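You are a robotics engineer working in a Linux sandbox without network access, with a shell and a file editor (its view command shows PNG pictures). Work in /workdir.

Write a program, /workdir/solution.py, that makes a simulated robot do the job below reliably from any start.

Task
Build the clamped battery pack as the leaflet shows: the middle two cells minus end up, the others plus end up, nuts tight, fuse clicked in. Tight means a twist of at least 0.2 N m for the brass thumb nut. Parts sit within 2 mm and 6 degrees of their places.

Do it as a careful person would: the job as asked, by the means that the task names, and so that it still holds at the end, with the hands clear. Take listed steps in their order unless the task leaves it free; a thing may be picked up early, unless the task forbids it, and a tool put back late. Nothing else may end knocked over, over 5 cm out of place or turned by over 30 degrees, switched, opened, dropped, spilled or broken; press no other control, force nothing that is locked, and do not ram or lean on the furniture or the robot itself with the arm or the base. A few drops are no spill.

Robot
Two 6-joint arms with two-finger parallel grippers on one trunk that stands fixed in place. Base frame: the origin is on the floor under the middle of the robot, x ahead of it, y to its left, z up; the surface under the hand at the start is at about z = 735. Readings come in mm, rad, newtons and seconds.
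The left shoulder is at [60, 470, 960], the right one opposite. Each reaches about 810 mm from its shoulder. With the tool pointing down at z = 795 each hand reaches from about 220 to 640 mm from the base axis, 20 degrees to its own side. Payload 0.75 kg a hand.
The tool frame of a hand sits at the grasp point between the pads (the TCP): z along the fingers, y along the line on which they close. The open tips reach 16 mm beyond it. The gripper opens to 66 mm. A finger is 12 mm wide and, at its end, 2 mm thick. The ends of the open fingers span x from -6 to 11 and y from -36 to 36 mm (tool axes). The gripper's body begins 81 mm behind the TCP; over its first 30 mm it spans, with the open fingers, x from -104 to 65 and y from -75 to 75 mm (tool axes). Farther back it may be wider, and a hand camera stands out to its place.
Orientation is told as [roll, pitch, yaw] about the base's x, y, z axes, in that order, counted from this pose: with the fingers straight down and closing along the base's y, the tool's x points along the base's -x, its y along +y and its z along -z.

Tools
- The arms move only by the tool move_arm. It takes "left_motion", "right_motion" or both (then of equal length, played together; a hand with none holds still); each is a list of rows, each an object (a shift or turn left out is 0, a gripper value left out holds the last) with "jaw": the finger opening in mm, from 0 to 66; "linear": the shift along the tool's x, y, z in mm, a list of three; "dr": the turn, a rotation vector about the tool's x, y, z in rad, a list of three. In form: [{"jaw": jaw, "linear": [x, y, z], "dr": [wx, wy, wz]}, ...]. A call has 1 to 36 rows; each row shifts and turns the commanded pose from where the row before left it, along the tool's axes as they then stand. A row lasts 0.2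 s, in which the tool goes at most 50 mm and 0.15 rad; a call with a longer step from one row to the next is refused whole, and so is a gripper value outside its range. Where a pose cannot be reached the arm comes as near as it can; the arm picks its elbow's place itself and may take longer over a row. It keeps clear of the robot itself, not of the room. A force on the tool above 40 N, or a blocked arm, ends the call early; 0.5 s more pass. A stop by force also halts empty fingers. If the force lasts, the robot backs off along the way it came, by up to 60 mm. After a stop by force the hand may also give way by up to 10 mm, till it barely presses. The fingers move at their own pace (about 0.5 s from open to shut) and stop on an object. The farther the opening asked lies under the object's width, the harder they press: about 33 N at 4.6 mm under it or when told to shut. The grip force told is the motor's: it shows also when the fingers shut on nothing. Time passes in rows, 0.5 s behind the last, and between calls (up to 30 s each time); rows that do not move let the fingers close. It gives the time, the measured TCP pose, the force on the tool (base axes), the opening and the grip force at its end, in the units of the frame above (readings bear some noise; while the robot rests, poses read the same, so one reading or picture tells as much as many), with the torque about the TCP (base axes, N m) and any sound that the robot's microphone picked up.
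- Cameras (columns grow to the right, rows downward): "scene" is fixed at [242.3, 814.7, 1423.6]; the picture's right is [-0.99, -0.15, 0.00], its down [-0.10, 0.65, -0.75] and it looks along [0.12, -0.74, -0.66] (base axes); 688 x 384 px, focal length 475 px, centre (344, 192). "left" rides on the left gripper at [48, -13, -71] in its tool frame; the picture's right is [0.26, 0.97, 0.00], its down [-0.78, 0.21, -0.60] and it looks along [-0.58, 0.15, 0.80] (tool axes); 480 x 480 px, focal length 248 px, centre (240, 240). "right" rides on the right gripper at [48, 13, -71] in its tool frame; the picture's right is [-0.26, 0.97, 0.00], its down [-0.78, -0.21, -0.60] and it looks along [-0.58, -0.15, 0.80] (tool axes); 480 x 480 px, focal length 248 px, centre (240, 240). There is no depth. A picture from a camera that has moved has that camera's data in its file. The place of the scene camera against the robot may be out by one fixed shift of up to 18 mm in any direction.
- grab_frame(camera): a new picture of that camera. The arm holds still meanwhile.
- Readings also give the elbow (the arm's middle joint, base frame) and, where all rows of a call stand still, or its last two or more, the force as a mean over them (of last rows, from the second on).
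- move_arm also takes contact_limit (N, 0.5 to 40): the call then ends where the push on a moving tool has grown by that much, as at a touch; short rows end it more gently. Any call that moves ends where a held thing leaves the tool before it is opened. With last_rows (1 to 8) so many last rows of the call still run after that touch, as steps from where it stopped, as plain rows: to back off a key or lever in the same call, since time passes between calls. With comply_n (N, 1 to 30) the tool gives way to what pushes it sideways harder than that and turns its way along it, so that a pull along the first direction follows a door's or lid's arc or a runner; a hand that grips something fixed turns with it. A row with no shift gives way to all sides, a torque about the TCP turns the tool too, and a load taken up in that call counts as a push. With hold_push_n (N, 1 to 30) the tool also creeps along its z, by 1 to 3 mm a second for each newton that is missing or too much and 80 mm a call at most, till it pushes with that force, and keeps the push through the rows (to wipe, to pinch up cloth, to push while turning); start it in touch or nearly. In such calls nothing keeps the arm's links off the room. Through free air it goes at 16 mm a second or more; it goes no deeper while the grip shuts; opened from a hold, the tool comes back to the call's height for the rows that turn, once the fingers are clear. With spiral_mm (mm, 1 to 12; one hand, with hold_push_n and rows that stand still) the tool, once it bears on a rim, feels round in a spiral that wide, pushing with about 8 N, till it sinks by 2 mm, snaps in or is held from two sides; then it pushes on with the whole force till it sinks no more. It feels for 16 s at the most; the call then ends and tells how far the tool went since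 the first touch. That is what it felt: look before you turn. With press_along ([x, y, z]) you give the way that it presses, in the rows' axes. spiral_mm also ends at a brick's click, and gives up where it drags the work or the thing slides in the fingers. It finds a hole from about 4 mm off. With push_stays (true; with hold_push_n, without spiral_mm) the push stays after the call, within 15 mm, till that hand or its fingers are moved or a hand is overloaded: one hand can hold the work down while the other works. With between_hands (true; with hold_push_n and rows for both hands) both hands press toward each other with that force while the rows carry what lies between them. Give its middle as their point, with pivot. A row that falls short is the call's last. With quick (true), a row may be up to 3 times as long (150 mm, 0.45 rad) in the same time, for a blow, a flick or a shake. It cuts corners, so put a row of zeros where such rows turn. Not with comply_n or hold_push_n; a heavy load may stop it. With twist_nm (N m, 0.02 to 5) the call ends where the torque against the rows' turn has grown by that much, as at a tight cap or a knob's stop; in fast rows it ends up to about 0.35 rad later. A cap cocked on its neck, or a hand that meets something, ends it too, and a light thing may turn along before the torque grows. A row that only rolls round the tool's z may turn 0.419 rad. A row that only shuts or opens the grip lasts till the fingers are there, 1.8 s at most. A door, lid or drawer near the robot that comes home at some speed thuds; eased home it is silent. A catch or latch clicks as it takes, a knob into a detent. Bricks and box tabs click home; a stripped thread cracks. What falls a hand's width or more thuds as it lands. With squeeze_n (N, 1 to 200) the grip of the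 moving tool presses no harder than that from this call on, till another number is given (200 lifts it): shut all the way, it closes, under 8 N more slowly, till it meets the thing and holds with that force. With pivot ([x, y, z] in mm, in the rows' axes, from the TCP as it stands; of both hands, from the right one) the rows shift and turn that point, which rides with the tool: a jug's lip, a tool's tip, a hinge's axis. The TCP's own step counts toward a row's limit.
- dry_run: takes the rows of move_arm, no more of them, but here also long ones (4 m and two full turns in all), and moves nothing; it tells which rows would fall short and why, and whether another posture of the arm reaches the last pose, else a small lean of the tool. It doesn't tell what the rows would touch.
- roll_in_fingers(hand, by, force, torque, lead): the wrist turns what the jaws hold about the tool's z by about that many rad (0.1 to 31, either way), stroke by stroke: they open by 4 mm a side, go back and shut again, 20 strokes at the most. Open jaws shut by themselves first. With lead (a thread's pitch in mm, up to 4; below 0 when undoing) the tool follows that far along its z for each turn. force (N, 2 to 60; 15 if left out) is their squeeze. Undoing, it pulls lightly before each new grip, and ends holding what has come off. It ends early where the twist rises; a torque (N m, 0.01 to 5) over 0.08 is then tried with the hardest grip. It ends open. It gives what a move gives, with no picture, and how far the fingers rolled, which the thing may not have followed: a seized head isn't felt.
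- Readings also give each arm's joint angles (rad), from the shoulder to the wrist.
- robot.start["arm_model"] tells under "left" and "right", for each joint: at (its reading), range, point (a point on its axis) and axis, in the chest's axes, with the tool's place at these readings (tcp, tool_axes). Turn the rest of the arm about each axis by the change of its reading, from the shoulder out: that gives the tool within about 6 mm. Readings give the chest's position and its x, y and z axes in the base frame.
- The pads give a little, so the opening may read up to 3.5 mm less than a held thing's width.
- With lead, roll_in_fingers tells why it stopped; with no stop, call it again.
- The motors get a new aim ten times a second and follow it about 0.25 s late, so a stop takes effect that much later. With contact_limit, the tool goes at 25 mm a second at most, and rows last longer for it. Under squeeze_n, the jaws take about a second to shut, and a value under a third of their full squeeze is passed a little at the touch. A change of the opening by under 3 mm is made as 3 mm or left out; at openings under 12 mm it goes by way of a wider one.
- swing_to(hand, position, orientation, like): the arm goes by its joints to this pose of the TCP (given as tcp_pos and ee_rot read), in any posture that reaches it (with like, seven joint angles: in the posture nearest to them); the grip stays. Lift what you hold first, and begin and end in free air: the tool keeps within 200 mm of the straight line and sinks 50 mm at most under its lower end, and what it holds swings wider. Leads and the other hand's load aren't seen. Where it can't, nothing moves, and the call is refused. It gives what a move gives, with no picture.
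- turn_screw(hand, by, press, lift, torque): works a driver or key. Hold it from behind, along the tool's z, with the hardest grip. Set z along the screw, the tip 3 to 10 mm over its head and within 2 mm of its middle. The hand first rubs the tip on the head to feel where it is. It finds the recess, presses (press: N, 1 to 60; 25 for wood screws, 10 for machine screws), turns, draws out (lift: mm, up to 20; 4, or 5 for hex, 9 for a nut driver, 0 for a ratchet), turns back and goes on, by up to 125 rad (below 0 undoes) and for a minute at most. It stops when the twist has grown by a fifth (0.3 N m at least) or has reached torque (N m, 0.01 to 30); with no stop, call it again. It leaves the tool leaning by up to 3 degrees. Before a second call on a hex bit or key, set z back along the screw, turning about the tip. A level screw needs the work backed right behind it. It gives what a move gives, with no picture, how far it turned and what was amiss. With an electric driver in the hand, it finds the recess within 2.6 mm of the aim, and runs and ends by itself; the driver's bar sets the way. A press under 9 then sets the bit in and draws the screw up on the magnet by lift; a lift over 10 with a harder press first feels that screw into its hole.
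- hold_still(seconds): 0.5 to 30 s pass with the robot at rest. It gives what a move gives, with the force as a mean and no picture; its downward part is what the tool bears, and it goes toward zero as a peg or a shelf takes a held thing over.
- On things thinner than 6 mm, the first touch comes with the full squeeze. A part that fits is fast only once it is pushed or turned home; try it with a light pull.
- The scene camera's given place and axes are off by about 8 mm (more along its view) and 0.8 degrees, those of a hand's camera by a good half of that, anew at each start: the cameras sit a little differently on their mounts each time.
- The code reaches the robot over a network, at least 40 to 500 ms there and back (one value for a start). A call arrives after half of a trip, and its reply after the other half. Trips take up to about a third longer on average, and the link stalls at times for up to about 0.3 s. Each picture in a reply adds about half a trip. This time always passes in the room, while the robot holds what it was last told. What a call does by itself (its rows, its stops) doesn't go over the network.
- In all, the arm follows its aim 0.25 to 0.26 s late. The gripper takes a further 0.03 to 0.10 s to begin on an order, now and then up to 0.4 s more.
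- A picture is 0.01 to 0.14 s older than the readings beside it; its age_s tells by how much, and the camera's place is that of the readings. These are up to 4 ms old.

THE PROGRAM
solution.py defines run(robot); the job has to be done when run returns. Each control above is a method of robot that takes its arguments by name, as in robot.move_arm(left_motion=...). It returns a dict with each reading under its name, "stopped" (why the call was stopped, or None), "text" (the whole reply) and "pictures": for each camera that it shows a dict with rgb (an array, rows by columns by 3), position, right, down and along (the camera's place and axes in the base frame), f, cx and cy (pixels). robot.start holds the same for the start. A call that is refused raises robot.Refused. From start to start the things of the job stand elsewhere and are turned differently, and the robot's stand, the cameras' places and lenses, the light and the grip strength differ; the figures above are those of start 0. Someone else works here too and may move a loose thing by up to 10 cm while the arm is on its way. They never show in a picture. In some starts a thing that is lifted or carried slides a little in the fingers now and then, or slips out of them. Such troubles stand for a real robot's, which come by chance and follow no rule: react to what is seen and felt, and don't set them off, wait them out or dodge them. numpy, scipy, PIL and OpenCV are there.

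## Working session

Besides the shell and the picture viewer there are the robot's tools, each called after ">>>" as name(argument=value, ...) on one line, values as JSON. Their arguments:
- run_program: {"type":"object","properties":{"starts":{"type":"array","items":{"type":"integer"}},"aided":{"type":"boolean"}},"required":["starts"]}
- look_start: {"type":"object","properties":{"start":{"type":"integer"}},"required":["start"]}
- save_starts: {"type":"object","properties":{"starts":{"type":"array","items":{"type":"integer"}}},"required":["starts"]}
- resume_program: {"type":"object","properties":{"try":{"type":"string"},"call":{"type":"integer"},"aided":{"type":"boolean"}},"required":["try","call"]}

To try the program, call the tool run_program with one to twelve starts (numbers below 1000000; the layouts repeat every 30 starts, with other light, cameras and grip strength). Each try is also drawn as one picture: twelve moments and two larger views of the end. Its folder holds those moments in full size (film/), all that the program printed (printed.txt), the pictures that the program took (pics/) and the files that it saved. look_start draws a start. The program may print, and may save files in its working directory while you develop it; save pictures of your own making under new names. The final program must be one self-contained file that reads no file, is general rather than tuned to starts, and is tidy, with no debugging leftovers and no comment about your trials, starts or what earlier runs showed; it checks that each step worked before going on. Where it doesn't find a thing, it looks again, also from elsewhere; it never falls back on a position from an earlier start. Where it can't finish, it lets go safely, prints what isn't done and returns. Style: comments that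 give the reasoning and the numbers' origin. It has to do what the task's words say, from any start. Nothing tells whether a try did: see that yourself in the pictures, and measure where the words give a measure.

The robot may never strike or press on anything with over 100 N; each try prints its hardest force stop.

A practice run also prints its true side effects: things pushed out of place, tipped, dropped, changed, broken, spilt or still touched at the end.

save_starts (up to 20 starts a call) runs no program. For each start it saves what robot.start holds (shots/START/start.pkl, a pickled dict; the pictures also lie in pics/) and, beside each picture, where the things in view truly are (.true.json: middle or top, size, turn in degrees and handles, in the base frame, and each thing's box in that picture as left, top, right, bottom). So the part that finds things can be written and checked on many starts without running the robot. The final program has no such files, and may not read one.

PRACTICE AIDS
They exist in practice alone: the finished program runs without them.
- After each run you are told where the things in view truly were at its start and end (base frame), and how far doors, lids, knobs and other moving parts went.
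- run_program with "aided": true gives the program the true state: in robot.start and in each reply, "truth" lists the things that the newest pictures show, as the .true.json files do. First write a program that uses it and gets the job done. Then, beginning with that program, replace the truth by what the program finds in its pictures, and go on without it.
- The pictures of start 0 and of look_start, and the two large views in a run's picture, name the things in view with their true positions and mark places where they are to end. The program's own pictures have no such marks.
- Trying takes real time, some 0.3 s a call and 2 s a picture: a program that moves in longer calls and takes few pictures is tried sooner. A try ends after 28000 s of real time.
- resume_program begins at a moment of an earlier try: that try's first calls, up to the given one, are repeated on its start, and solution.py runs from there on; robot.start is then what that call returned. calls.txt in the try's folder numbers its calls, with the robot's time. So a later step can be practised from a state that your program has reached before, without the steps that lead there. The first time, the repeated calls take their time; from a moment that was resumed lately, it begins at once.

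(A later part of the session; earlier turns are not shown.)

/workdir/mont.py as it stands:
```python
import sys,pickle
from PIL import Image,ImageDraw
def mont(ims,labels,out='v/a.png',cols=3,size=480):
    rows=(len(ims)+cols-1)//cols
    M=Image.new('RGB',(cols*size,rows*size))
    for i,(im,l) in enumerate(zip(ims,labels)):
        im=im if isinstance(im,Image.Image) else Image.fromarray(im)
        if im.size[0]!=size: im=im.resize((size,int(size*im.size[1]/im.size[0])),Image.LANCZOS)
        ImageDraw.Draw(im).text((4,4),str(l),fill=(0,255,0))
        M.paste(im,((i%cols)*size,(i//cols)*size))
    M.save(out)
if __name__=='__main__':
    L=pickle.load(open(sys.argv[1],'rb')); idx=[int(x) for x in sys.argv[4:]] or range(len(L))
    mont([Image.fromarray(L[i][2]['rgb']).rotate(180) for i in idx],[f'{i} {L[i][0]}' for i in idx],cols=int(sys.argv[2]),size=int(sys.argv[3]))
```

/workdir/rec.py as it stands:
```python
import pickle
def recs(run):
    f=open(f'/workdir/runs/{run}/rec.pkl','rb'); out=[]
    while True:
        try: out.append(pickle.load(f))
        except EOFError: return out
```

```bash
cd /workdir && cat src/b_arm.py src/e_world.py
```

```text
# ---------------------------------------------------------------------------
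# Arms.  Link lengths and joint ranges are those of robot.start["arm_model"].
# The "hand" frame has the tool's axes, with its origin midway between the
# very ends of the fingertips, because those are what has to be placed.
# ---------------------------------------------------------------------------
UPPER_ARM, ELBOW_OFFSET, FOREARM, WRIST_TO_TCP = 300.0, 60.0, 300.0, 199.8
LINK_TO_TOOL = np.array([[0, 0, 1], [0, 1, 0], [-1, 0, 0.0]])
JOINT_LOW = np.array([-3.0, -1.75, 0.36, -1.6, 0.25, -2.85])   # elbow bent, wrist not straight
JOINT_HIGH = np.array([3.0, 1.205, 3.0, 1.6, 2.1, 2.85])
STIFFNESS = np.array([150, 265, 400, 63, 100, 10.4])         # N m for each rad that a joint trails its command
TCP_TO_HAND = pose((3.3, 0, 15.7))
WIDEST = 66.0
# What the readings leave out, and about how large it is: six joint offsets, the shoulder's
# shift, the roll axis' shift, and the camera's turn about the fingertips.
ERROR_SPREAD = np.array([0.01, 0.02, 0.02, 0.04, 0.04, 0.04, 3, 3, 3, 0.5, 0.5, 0.004, 0.004, 0.004])


def about(axis, angle):
    """Rotations about one coordinate axis, for an array of angles."""
    out = np.zeros(np.shape(angle) + (3, 3))
    i, j = (axis + 1) % 3, (axis + 2) % 3
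    out[..., axis, axis] = 1
    out[..., i, i] = out[..., j, j] = np.cos(angle)
    out[..., j, i] = np.sin(angle)
    out[..., i, j] = -np.sin(angle)
    return out


def shoulder(sign):
    return np.array([60.0, 470.0 * sign, 960.0])


def tcp_pose(place, angles):
    return pose(place, Rotation.from_euler('xyz', angles).as_matrix() @ POINT_DOWN)


def forward(joints, sign):
    """TCP poses and elbow places for joint angles (any leading axes)."""
    q = np.moveaxis(joints, -1, 0)
    axes = about(2, -sign * q[0]) @ about(1, q[1])
    elbow = shoulder(sign) + axes @ [ELBOW_OFFSET, 0, UPPER_ARM]
    axes = axes @ about(1, q[2] - math.pi / 2)
    wrist = elbow + axes[..., 0] * FOREARM
    axes = axes @ about(0, -sign * q[3]) @ about(1, q[4]) @ about(0, -sign * q[5])
    return pose(wrist + axes[..., 0] * WRIST_TO_TCP, axes @ LINK_TO_TOOL), elbow


def inverse(tcp, sign, bend=1):
    """Elbow-up joint angles for TCP poses, with the wrist bent down (1) or up (-1).  Out of reach, the elbow is straight."""
    wrist = tcp[..., :3, 3] - WRIST_TO_TCP * tcp[..., :3, 2] - shoulder(sign)
    bearing = np.arctan2(wrist[..., 1], wrist[..., 0])
    span, upper = norm(wrist, axis=-1), math.hypot(UPPER_ARM, ELBOW_OFFSET)
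    kink = math.atan2(ELBOW_OFFSET, UPPER_ARM)
    rise = np.arccos(np.clip((upper ** 2 + span ** 2 - FOREARM ** 2) / (2 * upper * span), -1, 1))
    crook = np.arccos(np.clip((span ** 2 - upper ** 2 - FOREARM ** 2) / (2 * upper * FOREARM), -1, 1))
    lift, fold = np.arccos(wrist[..., 2] / span) - rise - kink, crook + kink
    forearm = about(2, bearing) @ about(1, lift + fold - math.pi / 2)
    rest = np.swapaxes(forearm, -1, -2) @ tcp[..., :3, :3] @ LINK_TO_TOOL.T
    return np.stack([-sign * bearing, lift, fold,
                     -sign * np.arctan2(bend * rest[..., 1, 0], -bend * rest[..., 2, 0]),
                     bend * np.arccos(np.clip(rest[..., 0, 0], -1, 1)),
                     -sign * np.arctan2(bend * rest[..., 0, 1], bend * rest[..., 0, 2])], -1)


def jacobian(function, values, nudge=1e-6):
    middle = function(values)
    return middle, np.array([function(values + e) - middle for e in np.eye(len(values)) * nudge]).T / nudge


class Trouble(Exception):
    """A step did not go as planned."""


class Arm:
    """One arm: where its hand truly is, and moves that allow for the joints' friction."""

    def __init__(self, robot, side):
        self.robot, self.side, self.sign = robot, side, 1 if side == 'left' else -1
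        self.errors = np.zeros(len(ERROR_SPREAD))
        self.mount = None            # the camera's pose in the hand frame
        self.wood = np.zeros(3)      # the bench's colour in that camera
        self.held = None             # the thing in the fingers
        self.clasp = 0.0             # their opening when they took it
        self.command = None          # the TCP pose last commanded, None where that is not known
        self.bend = 1                # the wrist is bent down, but up (-1) while the hand holds the pack down
        self.heard = ''              # the sounds since this was last cleared
        self.read(robot.start)

    def read(self, reply):
        """Take in a reply.  The rounded joint angles are refined with the TCP and elbow readings."""
        get = lambda name: np.array(reply[f'{self.side}_{name}'], float)
        told = get('joint angles')[[0, 1, 3, 4, 5, 6]]
        tcp = tcp_pose(get('tcp_pos'), get('ee_rot'))

        def misfit(joints):
            at, elbow = forward(joints, self.sign)
            off = unstep(inv(tcp) @ at)
            return np.r_[off[:3] / 0.1, (elbow - get('elbow')) / 0.1, off[3:] / 7e-4, (joints - told) / 7e-4]

        off, slope = jacobian(misfit, told)
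        self.joints = told - np.linalg.lstsq(slope, off, rcond=None)[0]
        self.jaw, self.force, self.torque = float(get('gripper_width')), get('ft_force'), get('wrist_torque')
        self.text, self.heard = reply['text'], self.heard + str(reply.get('heard') or '')

    def hand_at(self, joints, errors=None):
        errors = self.errors if errors is None else errors
        tcp = forward(joints + errors[:6], self.sign)[0]
        return pose(errors[6:9]) @ tcp @ pose((*errors[9:11], 0)) @ TCP_TO_HAND

    def camera_at(self, joints, errors):
        return self.hand_at(joints, errors) @ pose(axes=rot(errors[11:])) @ self.mount

    def joints_for(self, hands):
        tcp = pose(-self.errors[6:9]) @ hands @ inv(pose((*self.errors[9:11], 0)) @ TCP_TO_HAND)
        return inverse(tcp, self.sign, self.bend) - self.errors[:6]

    def reaches(self, hands, margin=0.0):
        joints = self.joints_for(hands) * (1, 1, 1, 1, self.bend, 1)
        return ((joints > JOINT_LOW + margin) & (joints < JOINT_HIGH - margin)).all(-1)

    @property
    def hand(self):
        return self.hand_at(self.joints)

    def lag(self, joints, way):
        """How far each joint rests from its command after moving the given way (-1 to 1).

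        Measured in free air: a sag under gravity, and a friction band that at
        the shoulder grows with the wrist's distance from it.
        """
        tcp = forward(joints, self.sign)[0]
        out = norm((tcp[:3, 3] - WRIST_TO_TCP * tcp[:3, 2] - shoulder(self.sign))[:2])
        sag = np.array([0, 0.054 * out - 0.5, 8.5, 0, -0.8, 0])
        band = np.array([2.4, 0.026 * out + 9.5, 9.0, 2.2, 4.5, 3.0])
        return (sag - band * way) / 1000

    def jump(self, joints):
        """Swing to these joint angles, which also makes the commanded pose known."""
        tcp = forward(joints, self.sign)[0]
        place, turn = tcp[:3, 3].round(1), Rotation.from_matrix(tcp[:3, :3] @ POINT_DOWN).as_euler('xyz').round(3)
        try:
            self.read(self.robot.swing_to(hand=self.side, position=place.tolist(), orientation=turn.tolist(),
                                          like=np.insert(joints, 2, 0).tolist()))
            self.command = tcp_pose(place, turn)
        except self.robot.Refused:       # the reading is then the best guess at it
            self.command = forward(self.joints, self.sign)[0]

    def play(self, commands, jaw=None, **options):
        """Command these joint angles row by row.  Tells whether all rows ran."""
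        if self.command is None:
            self.jump(self.joints - self.lag(self.joints, 0))      # this leaves the arm where it is
        rows = []
        for tcp in forward(np.array(commands), self.sign)[0]:
            move = unstep(inv(self.command) @ tcp)
            roll = norm(move[:3]) < 0.2 and norm(move[3:5]) < 3e-4 and abs(move[5]) > 0.1
            for left in range(int(max(norm(move[:3]) / 48, norm(move[3:]) / (0.41 if roll else 0.145))) + 1, 0, -1):   # row limits
                # The robot takes rows to 0.1 mm and 0.1 mrad; summing just those keeps the command exact.
                move = unstep(inv(self.command) @ tcp) / left
                move = np.r_[move[:3].round(1), move[3:].round(4)] * (np.eye(6)[5] if roll else 1)
                self.command = self.command @ step(move)
                rows.append({'linear': move[:3].tolist(), 'dr': move[3:].tolist()})
        if jaw is not None:
            rows[0]['jaw'] = float(jaw)
        for first in range(0, len(rows), 36):
            reply = self.robot.move_arm(**{f'{self.side}_motion': rows[first:first + 36]}, **options)
            self.read(reply)
            if reply['stopped']:
                self.command = None
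                raise Trouble(f'the {self.side} arm {reply["stopped"]}')
            if self.held and not self.holds():
                raise Trouble(f'the {self.held.shape.name} has slipped out of the fingers')
            if 'out of reach' in self.text or 'would meet' in self.text:
                self.command = None
                return False
        return True

    def holds(self):
        """Whether the fingers, which are told to shut, still stand as far apart as when they took their load."""
        return self.held is not None and self.jaw > self.clasp - 3

    def follow(self, path, **options):
        """Go through these joint angles, each commanded with the lag that its way there brings."""
        path = np.vstack([self.joints, path])
        # Under a milliradian or so a joint does better to stay where it is stuck.
        ways = np.tanh(np.diff(path, axis=0) * min(len(path) - 1, 6) / 1e-3)
        commands = [q - self.lag(q, way) for q, way in zip(path[1:], ways)]
        # A first row takes up most of the friction, or the lighter joints would set off before the shoulder.
        return self.play([path[0] - self.lag(path[0], 0.7 * ways[0])] + commands, **options)

    def straight(self, start, end, pace):
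        """Joint angles along a straight move of the hand, by `pace` mm a row."""
        move = unstep(inv(start) @ end)
        count = int(max(norm(move[:3]) / pace, norm(move[3:]) / 0.1)) + 1
        return self.joints_for(np.array([between(start, end, (i + 1) / count) for i in range(count)]))

    def line(self, hand, pace=10.0, **options):
        return self.follow(self.straight(self.hand, hand, pace), **options)

    def land(self, hand, aside, tall, back=Z * 7, tries=4):
        """Come to rest within `aside` mm of a pose sideways and `tall` mm in height.

        The joints stick about a millimetre off, anew each time, so a poor landing is simply done again.
        """
        aim = hand
        for attempt in range(tries):
            above = pose(back) @ aim
            self.follow(np.vstack([self.straight(self.hand, above, 10), self.straight(above, aim, 4)]))
            off = self.hand[:3, 3] - hand[:3, 3]
            if norm(off[:2]) < aside * (1 + attempt / 8) and abs(off[2]) < tall * (1 + attempt / 8):
                return True
            aim = pose(-np.clip(off, -3, 3) / (attempt + 2)) @ aim       # allow for the mean miss so far
        return False

    def push(self, rest, force, rows=6):
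        """Change over to pushing with a force (base axes), where the hand is held up at the joint angles `rest`.

        A command straight ahead would bend the soft arm and drag the work sideways, so each joint is given its own torque.
        """
        give = force @ jacobian(lambda joints: self.hand_at(joints)[:3, 3], rest)[1] / 1000 / STIFFNESS
        command = rest + give - self.lag(rest, np.tanh(give / 0.005))
        start = rest if self.command is None else inverse(self.command, self.sign, self.bend)
        self.play(np.linspace(start, command, rows + 1)[1:])

    def settle(self):
        """Command every joint to the middle of its friction band, where the jitter of the motors' aim cannot move it."""
        self.push(self.joints, np.zeros(3), 2)

    def roll(self, angle):
        """Roll the wrist alone, clockwise as seen from above, and come to rest."""
        angles = np.r_[np.linspace(0, angle, int(abs(angle) / 0.4) + 2)[1:], angle, angle]
        self.play(inverse(self.command, self.sign) - self.sign * angles[:, None] * np.eye(6)[5])

    def twist(self, angle, push, piece, enough):
        """Push down and roll clockwise by an angle, piece by piece, till `enough` says so of the twist that is read.

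        Gives the angle turned.
        """
        rest, count = self.joints, math.ceil(angle / piece)
        self.push(rest, -Z * push, 3)
        for _ in range(count):
            self.roll(angle / count)
            # Where one pad slips, the hand walks round the other; far off the axis, the reading is no twist of the thing's.
            if norm(np.diff(forward(np.array([rest, self.joints]), self.sign)[0][:, :3, 3], axis=0)) > 6.5 or enough(self.torque[2]):
                break
        turned = self.sign * (rest - self.joints)[5]
        self.settle()       # else the hand would drop as the fingers open
        return turned

    def grip(self, jaw, **options):
        self.read(self.robot.move_arm(**{f'{self.side}_motion': [{'jaw': float(jaw)}]}, **options))


# ---------------------------------------------------------------------------
# What is on the bench.
# ---------------------------------------------------------------------------
class Thing:
    def __init__(self, shape, at, askew=False):
        self.shape, self.pose = shape, at
        self.fits = []           # the sightings since it was last touched
        self.grip = None         # its pose in the hand frame, while it is held
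        self.seat = None         # its pose in the pack, once it is built in
        self.askew = askew       # it has fallen onto something else, so its height and tilt are only roughly known
        self.handled = False     # once it has been held, there is no more doubt which way round it is
        self.twists = [0, 0]     # of a nut, the two highest that were read in turning it

    @property
    def middle(self):
        return carry(self.pose, self.shape.middle)

    @property
    def skin(self):
        return carry(self.pose, self.shape.skin)

    @property
    def underside(self):
        """How high over the bench its lowest point is."""
        return self.skin[:, 2].min() - TABLE

    def footprint(self):
        """The part of the MAP under it."""
        corners = (self.skin[:, 1::-1] - MAP[0, 0, ::-1]) / MAP_PITCH
        return cv2.fillConvexPoly(np.zeros(MAP.shape[:2], 'u1'), cv2.convexHull(corners.round().astype('i4')), 1) > 0


def distance_to(region):
    """For each cell of the MAP, how far off the nearest cell of a region is."""
    return cv2.distanceTransform((~region).astype('u1'), cv2.DIST_L2, 5) * MAP_PITCH


def levelled(at, like):
    """A measured pose, with the height and tilt of the pose that it is known to resemble."""
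    return pose((*at[:2, 3], like[2, 3]), rot(Z * yaw_of(at @ inv(like))) @ like[:3, :3])


class World:
    """The parts that have been found, and the lie of the bench round them."""

    def __init__(self, arms):
        self.arms, self.things = arms, []
        self.stays = []                              # things, each with its sightings at one place
        self.bare = np.zeros(MAP.shape[:2], bool)    # where there is nothing but the bench and loose parts
        self.relief = np.zeros((0, 3))               # points on top of whatever else there is
        self.last_seen = {}                          # for each shape, where one of them went missing

    def all(self, shape):
        return [thing for thing in self.things if thing.shape is shape]

    def others(self, but):
        """All things but this one.  The pack stands for all that is built into it."""
        return [thing for thing in self.things if thing is not but and (thing.seat is None or not but or but.shape is not PACK)]

    def missing(self):
        return [shape for shape, count in COUNTS.items() if len(self.all(shape)) < count]

    def touch(self, thing):
        """The thing may be moved from now on, so later sightings do not go with the earlier ones."""
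        if thing in self.stays:
            stay = self.stays[self.stays.index(thing)] = Thing(thing.shape, thing.pose)
            stay.fits, thing.fits = thing.fits, []

    def calibrate(self):
        if any(stay.fits for stay in self.stays):
            calibrate(self.arms, [stay for stay in self.stays if stay.fits])

    def blockers(self, but, at):
        """What may hide a thing at this pose: the other things near it, and the block or stand that it is in."""
        near = [(thing.shape, thing.pose) for thing in self.others(but) if norm(thing.middle[:2] - at[:2, 3]) < 150]
        if but.shape is CELL and abs(carry(at, CELL.middle)[2] - TABLE - BLOCK_FLOOR - CELL.middle[2]) < 2:
            near.append((WELL, flat(*at[:2, 3], TABLE)))
        if but.shape is FUSE and at[2, 2] > 0.9 and abs(at[2, 3] - TABLE - FUSE_STAND) < 2:
            near.append((STAND, at))
        return near

    def sight(self, view, thing, span, sink=1.0, lean=0.005):
        if thing.askew:
            sink, lean = 4.0, 0.1
        return view.sight(thing.shape, thing.pose, span, sink, lean, self.blockers(thing, thing.pose))

    def find_bearings(self, views):
        """Calibrate roughly on the four big parts, which can be told even from a camera that is 6 degrees out."""
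        stays = []
        for stance in STANCES[:len(SLABS)]:
            fits = {view: best_of(view.sight(stance.shape, at @ rest, 10, sink=10, lean=0.05)
                                  for at in view.candidates(stance, [])[:3] for rest in stance.rests) for view in views}
            fits = {view: fit for view, fit in fits.items() if good(fit, 0.85, 0.6)}
            if fits:
                first = best_of(fits.values()).pose
                stays.append(Thing(stance.shape, flat(*first[:2, 3], TABLE, yaw_of(first))))
                for view, fit in fits.items():
                    if stance.shape.ends == 2 and fit.pose[:3, 0] @ first[:3, 0] < 0:
                        fit = view.fit(stance.shape, fit.place @ EITHER_WAY[1], spread(5, 0.05))
                    stays[-1].fits.append(fit)
        if stays:
            calibrate(self.arms, stays)
        return stays

    def discover(self, shape, views, usual=True, askew=False):
        """Add the things of this shape that the pictures show, the most convincing first."""
        trials = []
        for stance in STANCES:
            for view in views if stance.shape is shape and (askew or stance.usual == usual) else ():
                for at in view.candidates(stance, self.things):
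                    if askew and norm(at[:2, 3] - self.last_seen[shape][:2]) > 130:
                        continue
                    if any(stance is other and norm(at[:2, 3] - spot) < 6 for _, other, spot, _ in trials):
                        continue
                    fits = {self.sight(view, Thing(shape, pose(Z * 5 * askew) @ at @ rest, askew), 6): rest for rest in stance.rests}
                    fit = best_of(fits)
                    if good(fit, 0.72, 0.3):
                        thing = Thing(shape, fit.pose if askew else levelled(fit.pose, at @ fits[fit]), askew)
                        at = thing.pose @ inv(fits[fit])
                        self.orient(thing, views)
                        trials.append((self.weigh(thing, stance, at, views), stance, at[:2, 3], thing))
        before = len(self.things)
        for weight, _, _, thing in sorted(trials, key=lambda trial: -trial[0]):
            if weight > 0.25 and shape in self.missing() and not self.overlaps(thing):
                self.things.append(thing)
                self.stays += [] if askew else [thing]
        if len(self.things) > before and shape in self.missing():       # the new ones explain what they hide
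            self.discover(shape, views, usual, askew)

    def review(self, views):
        """Forget the loose things that these pictures should show and do not, and add those that are missing."""
        for thing in [thing for thing in self.things if thing.seat is None and thing.grip is None]:
            fits = [self.sight(view, thing, 5) for view in views if view.faces(thing.middle)]
            fits = [fit for fit in fits if good(fit, 0, 0.6)]
            if fits and not any(good(fit, 0.6) for fit in fits):
                self.forget(thing)
        for usual, askew in ((True, False), (False, False), (False, True)):
            for shape in self.missing():
                if not askew or shape in self.last_seen:
                    self.discover(shape, views, usual, askew)
        self.chart(views)

    def forget(self, thing):
        self.touch(thing)
        self.things = [other for other in self.things if other is not thing]
        self.last_seen[thing.shape] = thing.middle

    def weigh(self, thing, stance, at, views):
        """The evidence for a thing.  A true part has its edges and colours in every picture that shows its place."""
        total = 0
        for view in views:
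            fit = self.sight(view, thing, 3) if view.faces(thing.middle) else None
            if fit and fit.shown > 0.3:
                likeness = view.likeness(stance, fit.pose @ inv(thing.pose) @ at) / fit.shown ** 0.5
                total += fit.shown * (2 * (fit.share - 0.8) + max(likeness - 0.45, -0.35))      # glare spoils colours
                if good(fit):
                    thing.fits.append(fit)
        return total

    def overlaps(self, thing):
        """Whether it would take up another thing's room.  One that lies askew may have its rim on another."""
        inner = distance_to(~thing.footprint())
        inner = inner > (0.8 * inner.max() if thing.askew else 3)
        return any((inner & other.footprint()).any() for other in self.things if other.grip is None)

    def orient(self, thing, views):
        """Some parts look much the same when turned.  Tells whether the pictures speak for the turned pose, and takes it."""
        if thing.handled or thing.shape not in LOOKALIKE:
            return False
        turned, votes = thing.pose @ LOOKALIKE[thing.shape], 0
        blockers = self.blockers(thing, thing.pose)
        for view in views:
            fits = [view.sight(thing.shape, at, 3, blockers=blockers) for at in (thing.pose, turned) if view.faces(thing.middle)]
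            if fits and all(good(fit, 0.5, 0.3) for fit in fits):
                votes += (view.polarity(fits[0].pose, blockers) if thing.shape is CELL
                          else fits[0].shown * (fits[0].merit - fits[1].merit))
        if votes < 0:
            thing.pose, thing.fits = turned, []
        return votes < 0

    def chart(self, views):
        """Map the bare bench.  All else is taken to rise from its edge as steeply as the leaflet, 4 in 1."""
        self.bare |= np.any([view.bare() for view in views], 0)
        # The leaflet stands at the back, and the tallest of the other things are bottles of 88 mm.
        tallest = np.select([MAP[..., 0] < 250, MAP[..., 0] < 600], [0.0, 90.0], 300.0)
        for thing in self.things:
            near = distance_to(thing.footprint())
            if thing.underside < 2:
                self.bare |= near < 12               # its shadow, and the bench that it hides
            elif thing.seat is None and thing.grip is None:
                self.bare &= near > 8
                tallest[near < 30] = RACK / 2 if thing.shape in PLATES else BLOCK_TOP      # the rails are under the plates
        self.bare = cv2.morphologyEx(self.bare.astype('u1'), cv2.MORPH_CLOSE, np.ones((5, 5))) > 0       # specks are grain
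        self.relief = np.dstack([MAP, np.minimum(4 * distance_to(self.bare) - 16, tallest)])[::4, ::4].reshape(-1, 3)
        self.relief = self.relief[self.relief[:, 2] > 0] + Z * TABLE

    def solids(self, but):
        """Points on all things but this one."""
        return np.vstack([thing.skin for thing in self.others(but)] + [np.zeros((0, 3))])

    def spots(self, thing, rest, margin):
        """Poses in which a thing could be set down, resting so, with this much bare bench round it."""
        taken = np.any([~self.bare] + [other.footprint() for other in self.others(thing)], 0)
        free = distance_to(taken | (MAP[..., 0] < 245))
        any_way = thing.shape.ends == 0 and abs(rest[2, 2]) > 0.5
        x, y, yaw = grid(np.arange(265, 560, 12), np.arange(-220, 400, 12), [0] if any_way else np.arange(16) * math.pi / 8).T
        spots = pose(np.c_[x, y, 0 * x + TABLE], about(2, yaw)) @ rest
        for point in thing.shape.skin[::len(thing.shape.skin) // 150 + 1]:
            cells = ((spots[:, :2, :3] @ point + spots[:, :2, 3] - MAP[0, 0]) / MAP_PITCH).round().astype(int)
            spots = spots[free[cells[:, 0], cells[:, 1]] > margin]
        return spots
```

```bash
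cd /workdir && cat lg.py tr.py sh.py | head -70; grep -n "RECOVER\|FAIL\|!!\|STEP 1[78]" runs/037_start36/log.txt | cut -c1-200 | tail -30
```

```text
import sys,re
run=sys.argv[1]; a,b=(int(x) for x in sys.argv[2:4]); k=-9; drop=sys.argv[4:] 
for l in open(f'/workdir/runs/{run}/log.txt'):
    m=re.match(r'\s*\d+\s+\d+ STEP (-?\d+)',l)
    if m: k=int(m.group(1))
    if a<=k<=b and re.match(r'\s*\d+\s+\d+ ',l) and not any(d in l for d in drop+['vantage']):
        p=l.split(None,2)+[""]; print(p[0],re.sub(r'(?<=\d)\.(?=[,\]])','',re.sub(r'-0\.(?=[,\]])','0',p[2].rstrip())).replace('True','T').replace('False','NO')[:150])
"""tr.py run n,n word : truth at these calls"""
import sys
from rec import recs
R={r[0]:r for r in recs(sys.argv[1])}
for n in map(int,sys.argv[2].split(',')):
    T=R[n][3].get('truth') or []
    print(n,R[n][1],'; '.join(f"{t['name']} {t['centre']} y{t['yaw']} t{t['tilt']}" for t in T if any(w in t['name'] for w in sys.argv[3:])))
import sys,glob,os,cv2,numpy as np
from rec import recs
from mont import mont
def files(run):
    d=f'/workdir/runs/{run}'; g=[r for r in recs(run) if r[1]=='grab_frame']
    p=sorted(glob.glob(d+'/pics/*.png'),key=lambda p:int(os.path.basename(p).split('_')[0])); p=[x for x in p if not os.path.basename(x).startswith('000')][-len(g):]
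    return {r[0]:x for r,x in zip(g,p)}
if __name__=='__main__':
    # sh.py run n,n,n [x y side] [cols] : upright raw pictures
    F=files(sys.argv[1]); ns=[int(x) for x in sys.argv[2].split(',')]; ns=[min(F,key=lambda k:abs(k-n)) for n in ns]
    x,y,s=(int(v) for v in sys.argv[3:6]) if len(sys.argv)>5 else (0,0,480)
    cols=int(sys.argv[6]) if len(sys.argv)>6 else min(len(ns),4 if len(ns)>6 else 3); size=min(520,1500//cols)
    mont([cv2.resize(cv2.imread(F[n])[::-1,::-1,::-1][y:y+s,x:x+s],(size,size),interpolation=cv2.INTER_CUBIC) for n in ns],ns,'v/a.png',cols,size)
228: 334    660 !! move_arm stopped in row 5 (left hand): the held thing left the tool; the commanded pose is now the measured one 
229: 334    660  RECOVER the left arm stopped in row 5 (left hand): the held thing left the tool; the commanded pos
493: 639   1231 STEP 17  wall 1512 cpu 123
614: 866   1646 STEP 18  wall 2498 cpu 127
688: 950   1766  RECOVER the fuse cannot be held still over its seat
690: 954   1785 !! move_arm None t: 1785.0 left_tcp_pos: [313.0, 467.7, 992.5] left_ee_rot: [-0.018, 0.201, -0.042] left_ft_force: [0.2, 0.2, 0.1] left_wrist_torque: [0.02, 0.0, -0.01] left_gri
692: 958   1793 !! move_arm None t: 1793.0 left_tcp_pos: [313.0, 467.7, 992.5] left_ee_rot: [-0.018, 0.201, -0.042] left_ft_force: [0.3, -0.7, 0.9] left_wrist_torque: [-0.01, 0.01, 0.01] left_g
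694: 962   1801 !! move_arm None t: 1801.0 left_tcp_pos: [313.0, 467.7, 992.5] left_ee_rot: [-0.018, 0.199, -0.042] left_ft_force: [0.9, -0.3, -0.1] left_wrist_torque: [0.0, -0.02, 0.0] left_gr
696: 964   1807 !! move_arm None t: 1806.6 left_tcp_pos: [313.0, 467.7, 992.6] left_ee_rot: [-0.018, 0.199, -0.042] left_ft_force: [-0.3, 0.5, 0.0] left_wrist_torque: [0.03, 0.04, 0.02] left_gr
697: 964   1807 FAIL 18 Trouble('the right arm was stopped on its way')
```

```bash
cd /workdir && python3 lg.py 037_start36 18 19 | cut -c1-130; python3 - <<'E'
from rec import recs
R={r[0]:r for r in recs('037_start36')}
for n in (951,952,953,954,955,956,957,958):
    r=R[n]; print(n,r[1],str(r[2])[:150],r[3].get('right_tcp_pos'),r[3].get('right_ee_rot'),r[3].get('right_joint angles')); 
print(R[954][3]['text'][-700:])
E
```

```text
866 STEP 18  wall 2498 cpu 127
866 pick fuse [628.7,-82.4,756] right cost 24.62 w 8.70 lean 34 to [288.4,104.8,827]
871 land T 1 [-0.4,-0.4,-0.2] F [-15.4,-9.5,2.1]
872 grip 0.00 7.80
873 held T fuse:0.98/0.40 [-0.5,0.3,0.1,0.4,0.2,0.6]
874 picked T fuse:0.98/0.40 [-0.3,0.7,1.1]
875 held T fuse:0.89/0.50 [0,0,0.3,-0.2,0.8,0]
878 held T fuse:0.85/0.50 [0,-0.1,0,0.4,0,0.1]
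878 pack T term:0.93/0.67 term:0.70/0.66 [-0.5,0.1,-0.1,0.1,0.1,-0.4]
878 miss [-5.1,29.1,39.6] [-0.4,-0.1,0]
881 held T fuse:0.84/0.48 [0,-0.1,0,0.2,0,0.1]
881 pack T fuse:0.84/0.48 term:0.82/0.57 [0.2,-0.1,-0.3,0,0,0]
881 miss [0,-0.6,39.7] [0.1,0.1,-0.1]
887 land NO 6 [0.5,0.8,-0.5] F [1.3,2.2,2.7]
888 push 0.00 [0.5,-0.1,12.7] F [-3.7,-7.7,-2.3]
889 held T fuse:0.85/0.49 [0,0,0.1,-0.5,0,0.2]
889 pack T fuse:0.85/0.49 term:0.85/0.54 [0.1,-0.1,0,-0.1,0,0.1]
889 miss [0.5,0,12.6] [0.7,0.5,0.2]
892 land T 3 [-0.3,0.1,-0.1] F [0.5,0.3,3.2]
893 push 0.00 [-1.1,0.5,11.6] F [1.4,1.4,-0.7]
894 held T fuse:0.87/0.49 [0,0,0.1,-0.1,0,-0.1]
894 pack T fuse:0.87/0.49 term:0.89/0.54 [-0.2,0.1,-0.2,0,0.1,0]
894 miss [-0.9,0.4,11.8] [0,0.5,0.3]
899 land T 5 [0.5,0,-0.9] F [1.7,1.9,4.3]
900 push 0.00 [-0.4,-0.2,11.3] F [-2.3,-6,-0.9]
901 held T fuse:0.86/0.49 [0,0,0.1,-0.2,0,0]
901 pack T fuse:0.86/0.49 term:0.88/0.54 [0.4,-0.1,0,0,0,0]
901 miss [-0.7,-0.1,11.3] [0.2,0.4,0.5]
904 land T 3 [0.5,-0.4,-0.7] F [1.1,3.7,3.3]
905 push 0.00 [-1.9,0.1,11.3] F [-3.7,-5.9,-1.4]
906 held T fuse:0.93/0.52 [0,0,0,0.1,0.1,-0.1]
906 pack T fuse:0.93/0.52 term:0.89/0.53 [-0.1,-0.2,0.3,0,0,0.1]
906 miss [-1.7,0.3,11] [-0.1,0.6,-0.1]
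908 land T 2 [-0.1,0.4,0] F [1.5,2.5,3.8]
909 push 0.00 [-0.9,0.5,11.6] F [-2.9,-5.5,-2.1]
910 held T fuse:0.87/0.49 [0,0,0,0,0,0]
910 pack T fuse:0.87/0.49 term:0.89/0.54 [0.2,0.1,-0.2,0,0,0]
910 miss [-1,0.3,11.8] [0,0.4,0.4]
916 land T 6 [-0.5,0.6,0.6] F [0.5,2.5,3.2]
917 push 0.00 [-1.2,0.7,12.4] F [-0.7,-3.2,-1.6]
918 held T fuse:0.86/0.49 [0,0,0,0.1,0,-0.1]
918 pack T fuse:0.86/0.49 term:0.88/0.55 [-0.4,0.1,0.2,0,0,0]
918 miss [-0.7,0.5,12.2] [-0.2,0.6,0.3]
920 land T 2 [0.5,-0.4,-0.6] F [1.6,2.3,3.2]
921 push 0.00 [-1.1,0,11.5] F [-3,-5,-1.6]
922 held T fuse:0.86/0.49 [0,0,0,-0.1,0,0.1]
922 pack T fuse:0.86/0.49 term:0.89/0.54 [0.3,0.1,-0.2,0,0,-0.1]
922 miss [-1.3,-0.1,11.7] [0.1,0.5,0]
928 land NO 6 [0.3,1.2,-0.7] F [1,3.3,3]
929 push 0.00 [0.8,-0.3,12.5] F [-3.4,-8.1,-1]
930 held T fuse:0.87/0.49 [0,0,0,-0.1,0,0.1]
930 pack T fuse:0.87/0.49 term:0.86/0.54 [-0.1,-0.4,0.2,0,0,0]
930 miss [1,0.1,12.3] [0.1,0.4,0.2]
933 land T 3 [0.4,-0.7,0.6] F [1.9,3,3.4]
934 push 0.00 [-1.3,-0.1,12.9] F [2.6,4.9,-0.3]
935 held T fuse:0.84/0.49 [-0.1,0,0,0.2,0,-0.2]
935 pack T fuse:0.84/0.49 term:0.85/0.55 [-0.6,0.6,-0.2,0,0.1,0.1]
935 miss [-0.7,-0.8,13.1] [-0.1,0.3,0.2]
938 land T 3 [0.2,0,0.6] F [0.6,2.2,2.6]
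939 push 0.00 [-1.1,0.5,12.7] F [-0.6,-1.4,-1.8]
940 held T fuse:0.85/0.49 [0,0,0,0.1,0,0]
940 pack T fuse:0.85/0.49 term:0.87/0.55 [0.3,-0.3,-0.1,0,0,-0.2]
940 miss [-1.4,0.9,12.7] [-0.1,0.3,0.4]
944 land T 4 [0.6,0.2,0] F [1,1.5,3.2]
945 push 0.00 [-1,-0.3,12.5] F [-0.5,-2.8,-1.2]
946 held T fuse:0.82/0.49 [0,0,0,-0.1,0,0.2]
946 pack T fuse:0.82/0.49 term:0.88/0.55 [0,-0.1,0.2,0,0,0.1]
946 miss [-1,-0.3,12.3] [0.2,0.4,0.3]
948 land T 2 [-0.3,-0.9,0.3] F [0.9,3.4,3.4]
949 push 0.00 [-2.3,0.4,12.4] F [-0.3,-0.6,-1.3]
950 held T fuse:0.82/0.49 [0,0,0,0.2,0,-0.2]
950 pack T fuse:0.82/0.49 term:0.90/0.55 [0.2,-0.1,0,0,0,0]
950 miss [-2.4,0.5,12.3] [-0.2,0.5,0.3]
950 RECOVER the fuse cannot be held still over its seat
951 set_down [277,220,739.5] -0
954 !! move_arm None t: 1785.0 left_tcp_pos: [313.0, 467.7, 992.5] left_ee_rot: [-0.018, 0.201, -0.042] left_ft_force: [0.2, 0.2, 
956 set_down [277,220,739.5] -0
958 !! move_arm None t: 1793.0 left_tcp_pos: [313.0, 467.7, 992.5] left_ee_rot: [-0.018, 0.201, -0.042] left_ft_force: [0.3, -0.7,
960 set_down [277,220,739.5] -0
962 !! move_arm None t: 1801.0 left_tcp_pos: [313.0, 467.7, 992.5] left_ee_rot: [-0.018, 0.199, -0.042] left_ft_force: [0.9, -0.3,
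962 set_down [277,220,739.5] -0
964 !! move_arm None t: 1806.6 left_tcp_pos: [313.0, 467.7, 992.6] left_ee_rot: [-0.018, 0.199, -0.042] left_ft_force: [-0.3, 0.5,
964 FAIL 18 Trouble('the right arm was stopped on its way')
951 move_arm {'right_motion': [{'linear': [-7.0, -0.5, -8.6], 'dr': [0.0031, -0.0111, -0.0028]}, {'linear': [-6.6, -0.4, -8.5], 'dr': [0.0022, -0.0078, -0.0005]},  [284.6, 103.2, 899.2] [-0.009, -0.566, 1.402] [1.159, 0.641, 0.0, 1.26, 0.187, 0.698, -0.351]
952 swing_to {'hand': 'right', 'position': [286.0, 106.5, 919.2], 'orientation': [-0.02, -0.598, 1.408], 'like': [1.158562486889212, 0.6125028562302677, 0.0, 1.251 [284.8, 103.3, 901.3] [-0.012, -0.565, 1.401] [1.159, 0.639, 0.0, 1.257, 0.183, 0.7, -0.347]
953 move_arm {'right_motion': [{'linear': [-8.0, -0.6, -9.1], 'dr': [0.0042, -0.0185, -0.0015]}, {'linear': [-12.4, -0.7, -18.1], 'dr': [0.0031, -0.0077, 0.0002]}, [371.9, 108.3, 953.9] [0.413, 1.223, -2.25] [1.292, 0.726, 0.0, 1.288, -1.562, 0.784, -1.398]
954 move_arm {'right_motion': [{'linear': [2.4, -5.0, -1.0], 'dr': [0.0125, 0.0343, -0.0885]}, {'linear': [3.0, -4.8, -0.8], 'dr': [0.0125, 0.0344, -0.0885]}, {'li [271.5, 188.8, 868.3] [1.59, 0.021, -0.583] [1.367, 1.002, 0.0, 1.328, -2.625, 0.85, -1.916]
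955 swing_to {'hand': 'right', 'position': [272.5, 192.6, 890.3], 'orientation': [1.623, 0.034, -0.582], 'like': [1.3670424706385547, 0.9750979491209321, 0.0, 1.32 [271.6, 188.9, 868.5] [1.59, 0.022, -0.583] [1.367, 1.004, 0.0, 1.326, -2.627, 0.85, -1.915]
956 move_arm {'right_motion': [{'linear': [0.2, 7.6, 0.3], 'dr': [-0.0057, -0.0002, 0.0022]}, {'linear': [0.1, 8.6, 0.2], 'dr': [-0.0024, -0.0001, 0.0009]}]} [271.7, 188.7, 872.3] [1.581, 0.019, -0.584] [1.367, 0.988, 0.0, 1.335, -2.618, 0.836, -1.925]
957 swing_to {'hand': 'right', 'position': [272.5, 192.4, 894.2], 'orientation': [1.615, 0.032, -0.583], 'like': [1.3673282617895657, 0.9609841691234509, 0.0, 1.32 [271.6, 188.6, 872.7] [1.581, 0.021, -0.584] [1.367, 0.986, 0.0, 1.337, -2.618, 0.834, -1.925]
958 move_arm {'right_motion': [{'linear': [0.2, 7.7, 0.1], 'dr': [-0.0055, 0.0, 0.0029]}, {'linear': [0.3, 20.2, 0.2], 'dr': [-0.0025, -0.0005, 0.0006]}, {'linear' [272.4, 189.0, 867.9] [1.59, 0.025, -0.586] [1.367, 1.005, 0.0, 1.323, -2.62, 0.848, -1.918]
int angles: [0.0, -0.187, 0.0, 2.019, 0.01, 1.511, -0.042]
left_elbow: [63.1, 470.0, 1266.1]
right_tcp_pos: [271.5, 188.8, 868.3]
right_ee_rot: [1.59, 0.021, -0.583]
right_ft_force: [-2.2, -8.9, 4.8]
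right_wrist_torque: [-0.16, 0.14, 0.04]
right_gripper_width: 7.8
right_grasp_force: 32.9
right_joint angles: [1.367, 1.002, 0.0, 1.328, -2.625, 0.85, -1.916]
right_elbow: [118.1, -191.0, 1071.1]
right hand out of reach, approached as far as the arm can: row 24 (row 24: the arm would meet the robot's body; short by 11.0 mm and 0.0 rad)
right joints allow a turn about the tool's z of: [0.349, -1.047]
chest position: [-0.1, 0.2, 960.1]
chest axes: [[1.0, 0.0, 0.0], [0.0, 1.0, 0.0], [0.0, 0.0, 1.0]]
```

```bash
cd /workdir && grep -n "!!\|RECOVER\|NOT SEATED\|SEARCH" runs/037_start42/log.txt | cut -c1-220; echo; python3 lg.py 037_start31 18 19 land grip | cut -c1-120 | tail -42
```

```text
8:  62     95  SEARCH cell
57: 145    301  NOT SEATED narrow plate into the base
139: 257    477  NOT SEATED wide plate into the base
680: 966   1664 !! move_arm stopped in row 1 (right hand): the force on the tool passed its limit at 45 N (the readings are from after the stop); the commanded pose is now the measured one 

1150 FORGET fuse [307.2,-99.6,842.4]
1150 NOT SEATED fuse
1160 pack T fuse:0.05/0.42 term:0.87/0.76 [-0.1,-0.8,0.5,0.1,0,-0.1]
1160 pack T fuse:0.81/0.60 term:0.96/0.80 [0.4,0.5,0,0,0,0]
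1160 pack T fuse:0.80/0.60 term:0.92/0.70 [-1,0.4,0.4,0,0.1,0.1]
1160 offset fuse fuse:0.76/0.59 [0,0.6,-10.6] [-1.2,-1,-1.1]
1160 FORGET fuse [307.2,-98.9,843.5]
1160 NOT SEATED fuse
1160 SEARCH fuse
1166 pick fuse [369,-98.3,739.5] right cost 8.70 w 28.60 lean 36 to [307.1,-98.7,828.5]
1169 FORGET fuse [369,-98.3,739.5]
1169 picked NO fuse:0.84/0.93 [0,0,0]
1169 pick fuse [375.2,-105,739.5] right cost 21.46 w 28.60 lean 34 to [478.9,-193.9,739.5]
1176 held T fuse:0.96/1.00 [0.1,-0.3,0.1,0.9,0.1,0.9]
1177 picked T fuse:0.96/1.00 [0.7,0.5,-1.6]
1177 set_down [478.9,-193.9,739.5] 45
1181 held T fuse:0.91/1.00 [0.2,0,-0.2,-0.7,0,-0.3]
1183 line z3.1 [-0.8,0.8,-0.4] F [-6.7,-6.8,4]
1186 pick fuse [489.3,-204,739.5] right cost 8.30 w 28.60 lean 36 to [307.1,-98.7,828.5]
1193 held T fuse:0.89/0.79 [0.5,0.1,0.2,-1.8,-0.1,-2]
1194 picked T fuse:0.89/0.79 [-2.4,-2.1,-0.8]
1195 held T fuse:0.92/0.78 [-0.1,0,0,-0.3,0,-0.1]
1199 held T fuse:0.93/0.79 [0.1,0,0.1,0.7,-0.1,0.6]
1199 pack T fuse:0.93/0.79 term:0.95/0.58 [0.6,-0.9,-0.8,-0.2,0.1,0]
1199 miss [0.3,0.9,44] [0.5,-0.1,-0.8]
1202 held T fuse:0.93/0.79 [0,0,0,1.5,-0.1,0.9]
1202 pack T fuse:0.93/0.79 term:0.95/0.60 [-0.4,0,-0.3,0,0,0]
1202 miss [0.1,0.9,40.7] [0.2,0.1,-1.7]
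1206 push 0.00 [-0.2,-0.1,11.9] F [1.1,0.2,-1.8] thud
1207 held T fuse:0.87/0.80 [0.2,0,-0.9,1.5,-3.3,1.1]
1207 pack T fuse:0.87/0.80 term:0.94/0.63 [0.3,0.4,0.3,0,0,0.1]
1207 miss [-0.3,0,11.9] [-2.9,-0.1,-2]
1208 line z115.8 [-0.4,1.3,4.5] F [5.1,5.2,-0.4]
1209 push -5.00 [-0.6,-0.8,6.5] F [-2.1,-1.5,9.4]
1210 push -3.00 [-0.6,-0.7,5.9] F [-7.7,-6.6,11.9]
1211 push -10.00 [-0.6,-0.2,2.3] F [-5.1,-6.7,17.5]
1212 NOTE heard move_arm snap
1212 push -17.00 [-0.7,0.3,-0.2] F [2.3,0.3,25.4] snap
1213 push 0.00 [-0.6,0.5,-0.2] F [-3.1,-2.8,3.3] snap
1216 pack T term:0.93/0.41 term:0.93/0.41 [-0.4,-0.3,-0.3,0,0.1,0.1]
1216 offset fuse fuse:0.99/0.58 [-0.2,1.1,1.5] [-0.4,0,1]
1216 STEP 19  wall 3108 cpu 127
```

```bash
cd /workdir && python3 lg.py 037_start31 18 19 grip | cut -c1-120 | head -62 | grep -v " pack \| land"; sed -n 668,690p runs/037_start42/log.txt | cut -c1-170
```

```text
1060 STEP 18  wall 2693 cpu 118
1060 pick fuse [459,-297.7,739.5] right cost 8.19 w 28.60 lean 36 to [304.5,-94.2,826.9]
1069 held T fuse:0.85/0.79 [0.2,-0.1,0,-1.8,0.1,-1]
1070 picked T fuse:0.85/0.79 [0.4,0.1,-0.4]
1071 held T fuse:0.81/0.80 [0.1,0,0,-1.3,0,-1.5]
1075 held T fuse:0.89/0.82 [-0.4,-0.1,0.2,0.1,-5.2,1.1]
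1075 miss [0.3,-3.3,40.2] [-4.4,-0.7,0.2]
1078 held T fuse:0.84/0.83 [-1,0,1.7,0.4,2.4,-0.3]
1078 miss [-0.6,-1.8,40] [2.8,0.3,0.1]
1082 push 0.00 [0.2,0.6,12.5] F [0.5,-0.4,-0.8]
1083 held T fuse:0.86/0.75 [0,0,0,-0.1,-0.1,-0.1]
1083 miss [0.3,0.6,12.7] [0.4,-0.3,0.3]
1090 push 0.00 [-0.4,0.4,13.5] F [-5.2,-3.6,-1.4]
1091 held T fuse:0.88/0.82 [0,0,0,0,-0.1,0]
1091 miss [-0.7,0.4,13.3] [0.7,-0.1,-0.2]
1095 push 0.00 [0.3,0.8,11.8] F [0.4,-0.8,-2.4]
1096 held T fuse:0.80/0.78 [0,0,0,0.1,0,0.1]
1096 miss [0.5,0.5,12] [0.6,-0.1,-0.1]
1097 line z115.5 [2.2,0.8,5.5] F [-9.6,-9,6.1]
1098 push -5.00 [-1.8,2.1,9.3] F [8.5,5.3,13.9]
1099 push 0.00 [-1.7,2.1,9.4] F [6.4,5.4,0.8]
1100 held T fuse:0.96/0.69 [0.1,0.1,0,-2,6.3,-1]
1100 miss [-1.6,2.6,9.1] [7,-0.3,2]
1102 held T fuse:0.84/0.78 [0,0.1,0,0,0,-0.2]
1102 miss [-0.2,1.1,17.4] [0.6,0.2,0.3]
1109 push 0.00 [-0.5,0.4,12.5] F [-2.4,-1.2,-0.7]
1110 held T fuse:0.96/0.80 [0.1,0,-0.1,0,0.1,0.1]
1110 miss [-0.5,0.7,12.3] [0.5,-0.4,-0.1]
1117 push 0.00 [-1.3,1.5,12.4] F [-2.3,-2.4,-1.4]
1118 held T fuse:0.97/0.80 [-0.1,0,0,0.1,0,-0.1]
1118 miss [-1.2,1.6,12.3] [0.3,-0.5,-0.2]
1125 push 0.00 [-0.4,0.7,13.7] F [-5.1,-3.9,-0.2]
1126 held T fuse:0.87/0.82 [0,0,0,0.3,0,0.2]
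1126 miss [-0.6,0.6,13.9] [0.5,-0.1,-0.2]
1132 push 0.00 [0.2,1.1,14.4] F [-5.9,-4.1,-2]
1133 held T fuse:0.86/0.82 [0,0,0,-0.2,0,-0.1]
1133 miss [0.3,1,14.4] [0.6,-0.2,0.1]
1138 push 0.00 [-0.2,0.2,12.1] F [-4.9,-4.3,-0.5]
1139 held T fuse:0.98/0.80 [-0.1,0,0,0.3,-0.1,0.2]
1139 miss [-0.2,0.3,12] [0.6,-0.1,-0.4]
1140 line z115.4 [1.8,1.3,4.2] F [-3.3,-5.5,5.9]
 949   1631   grip 34.80 34.20
 950   1633  letup [281.7,75.,844.6] F [-1.7,2.1,20.7]
 952   1639 TIGHT True
 952   1639 STEP 18  wall 2353 cpu 124
 952   1639  pick fuse [586.4,-192.9,739.5] right cost 21.97 w 28.60 lean 0 to [327.1,-174.1,739.5]
 957   1650   land True 2 [0.7,-0.4,1.] F [-9.3,-5.,2.9]
 958   1650   grip 0.00 27.70
 959   1650   held True fuse:0.88/0.71 [-1.1,-0.1,0.4,-0.9,-3.,-0.5]
 960   1652   picked True fuse:0.88/0.71 [-0.3,0.8,2.]
 960   1652  set_down [327.1,-174.1,739.5] -135
 963   1660   held True fuse:0.94/0.71 [-0.,-0.2,0.5,0.2,0.4,0.1]
 965   1663   line z-0.5 [0.6,0.1,2.3] F [-1.5,-4.3,9.4]
 966   1664 !! move_arm stopped in row 1 (right hand): the force on the tool passed its limit at 45 N (the readings are from after the stop); the commanded pose is now th
 966   1664   grip 49.20 42.60
 968   1665  pick fuse [313.4,-166.7,739.5] left cost 11.13 w 28.60 lean 43 to [279.3,28.,827.]
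 973   1683   land True 1 [-0.1,-0.4,0.2] F [-3.4,13.,3.6]
 974   1684   grip 0.00 27.70
 975   1684   held True fuse:0.99/0.59 [-0.6,0.1,0.1,0.,-0.5,0.1]
 976   1686   picked True fuse:0.99/0.59 [1.,0.4,0.7]
 977   1686   held True fuse:0.98/0.68 [-0.3,0.1,0.3,-0.5,-1.3,0.1]
 977   1686   vantage [-28.9,-60.5,0.]
 980   1696   held True fuse:0.98/0.59 [0.4,-0.1,-0.7,-0.4,2.1,-0.6]
 980   1696   pack True fuse:0.98/0.59 term:0.98/0.58 [-1.,-0.5,0.6,-0.,0.2,-0.1]
```

```bash
cd /workdir && python3 lg.py 037_start31 18 19 grip | cut -c1-120 | sed -n 62,80p; python3 - <<'E'
from rec import recs
R={r[0]:r for r in recs('037_start42')}
for n in (963,964,965,966,967,968):
    r=R[n]; print(n,r[1],str(r[2])[:60],r[3].get('right_tcp_pos'),r[3].get('right_ee_rot'),r[3].get('right_ft_force'),r[3].get('right_gripper_width'),r[3].get('right_joint angles'))
E
python3 sh.py 037_start42 959,963,968; python3 tr.py 037_start42 963,968 fuse
```

```text
1140 line z115.4 [1.8,1.3,4.2] F [-3.3,-5.5,5.9]
1141 push -5.00 [-1.1,1.6,7.3] F [1.9,-0.6,8.4]
1142 push -3.00 [-1.3,2.2,7.2] F [-9.7,-10.5,13.1]
1143 push -10.00 [-0.3,7.1,3.7] F [6.7,0.4,16.7]
1144 push -17.00 [2.6,7.9,-11.4] F [6.5,3.5,9.7]
1145 push -24.00 [2.3,9.8,-12.8] F [0,-3.8,17.1]
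1146 push 0.00 [2.7,10.8,-12.9] F [0.7,0.3,-0.2]
1147 held T fuse:0.54/0.82 [0.6,-0.1,0.3,-1.5,0,-2.6]
1147 pack NO term:0.28/0.35 term:0.27/0.33 [0,0,0,0,0,0]
1147 miss [2.6,10.9,-13.6] [2.3,1.2,1.9]
1149 NOTE heard move_arm thud
1150 pack T term:0.87/0.40 term:0.87/0.40 [4.1,0.2,0,0,-0.1,-3.5]
1150 offset fuse fuse:0.05/0.42 None None
1150 FORGET fuse [307.2,-99.6,842.4]
1150 NOT SEATED fuse
1160 pack T fuse:0.05/0.42 term:0.87/0.76 [-0.1,-0.8,0.5,0.1,0,-0.1]
1160 pack T fuse:0.81/0.60 term:0.96/0.80 [0.4,0.5,0,0,0,0]
1160 pack T fuse:0.80/0.60 term:0.92/0.70 [-1,0.4,0.4,0,0.1,0.1]
1160 offset fuse fuse:0.76/0.59 [0,0.6,-10.6] [-1.2,-1,-1.1]
963 grab_frame {'camera': 'right'} None None None None None
964 move_arm {'right_motion': [{'linear': [-0.9, 3.7, -5.3], 'dr': [-0.00 [313.9, -164.8, 756.7] [-0.03, 0.007, -0.846] [1.5, 1.3, 3.4] 27.7 [0.871, 0.552, 0.0, 1.883, 0.017, 0.735, 1.705]
965 move_arm {'right_motion': [{'linear': [-0.3, 2.7, -1.9], 'dr': [-0.00 [313.8, -164.7, 749.8] [-0.028, 0.005, -0.848] [-1.5, -4.3, 9.4] 27.7 [0.873, 0.567, 0.0, 1.885, 0.016, 0.717, 1.707]
966 move_arm {'right_motion': [{'jaw': 49.2}]} [309.9, -168.2, 750.5] [-0.045, 0.003, -0.85] [1.9, 2.9, -2.3] 42.6 [0.873, 0.564, 0.0, 1.892, 0.017, 0.731, 1.709]
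967 move_arm {'right_motion': [{'linear': [-0.1, 6.7, -19.6], 'dr': [-0.0 [319.0, -163.5, 805.5] [-0.014, 0.005, -0.857] [-1.4, -0.1, -5.2] 33.4 [0.866, 0.438, 0.0, 1.868, 0.01, 0.85, 1.714]
968 grab_frame {'camera': 'right'} None None None None None
963 grab_frame 
968 grab_frame 
```

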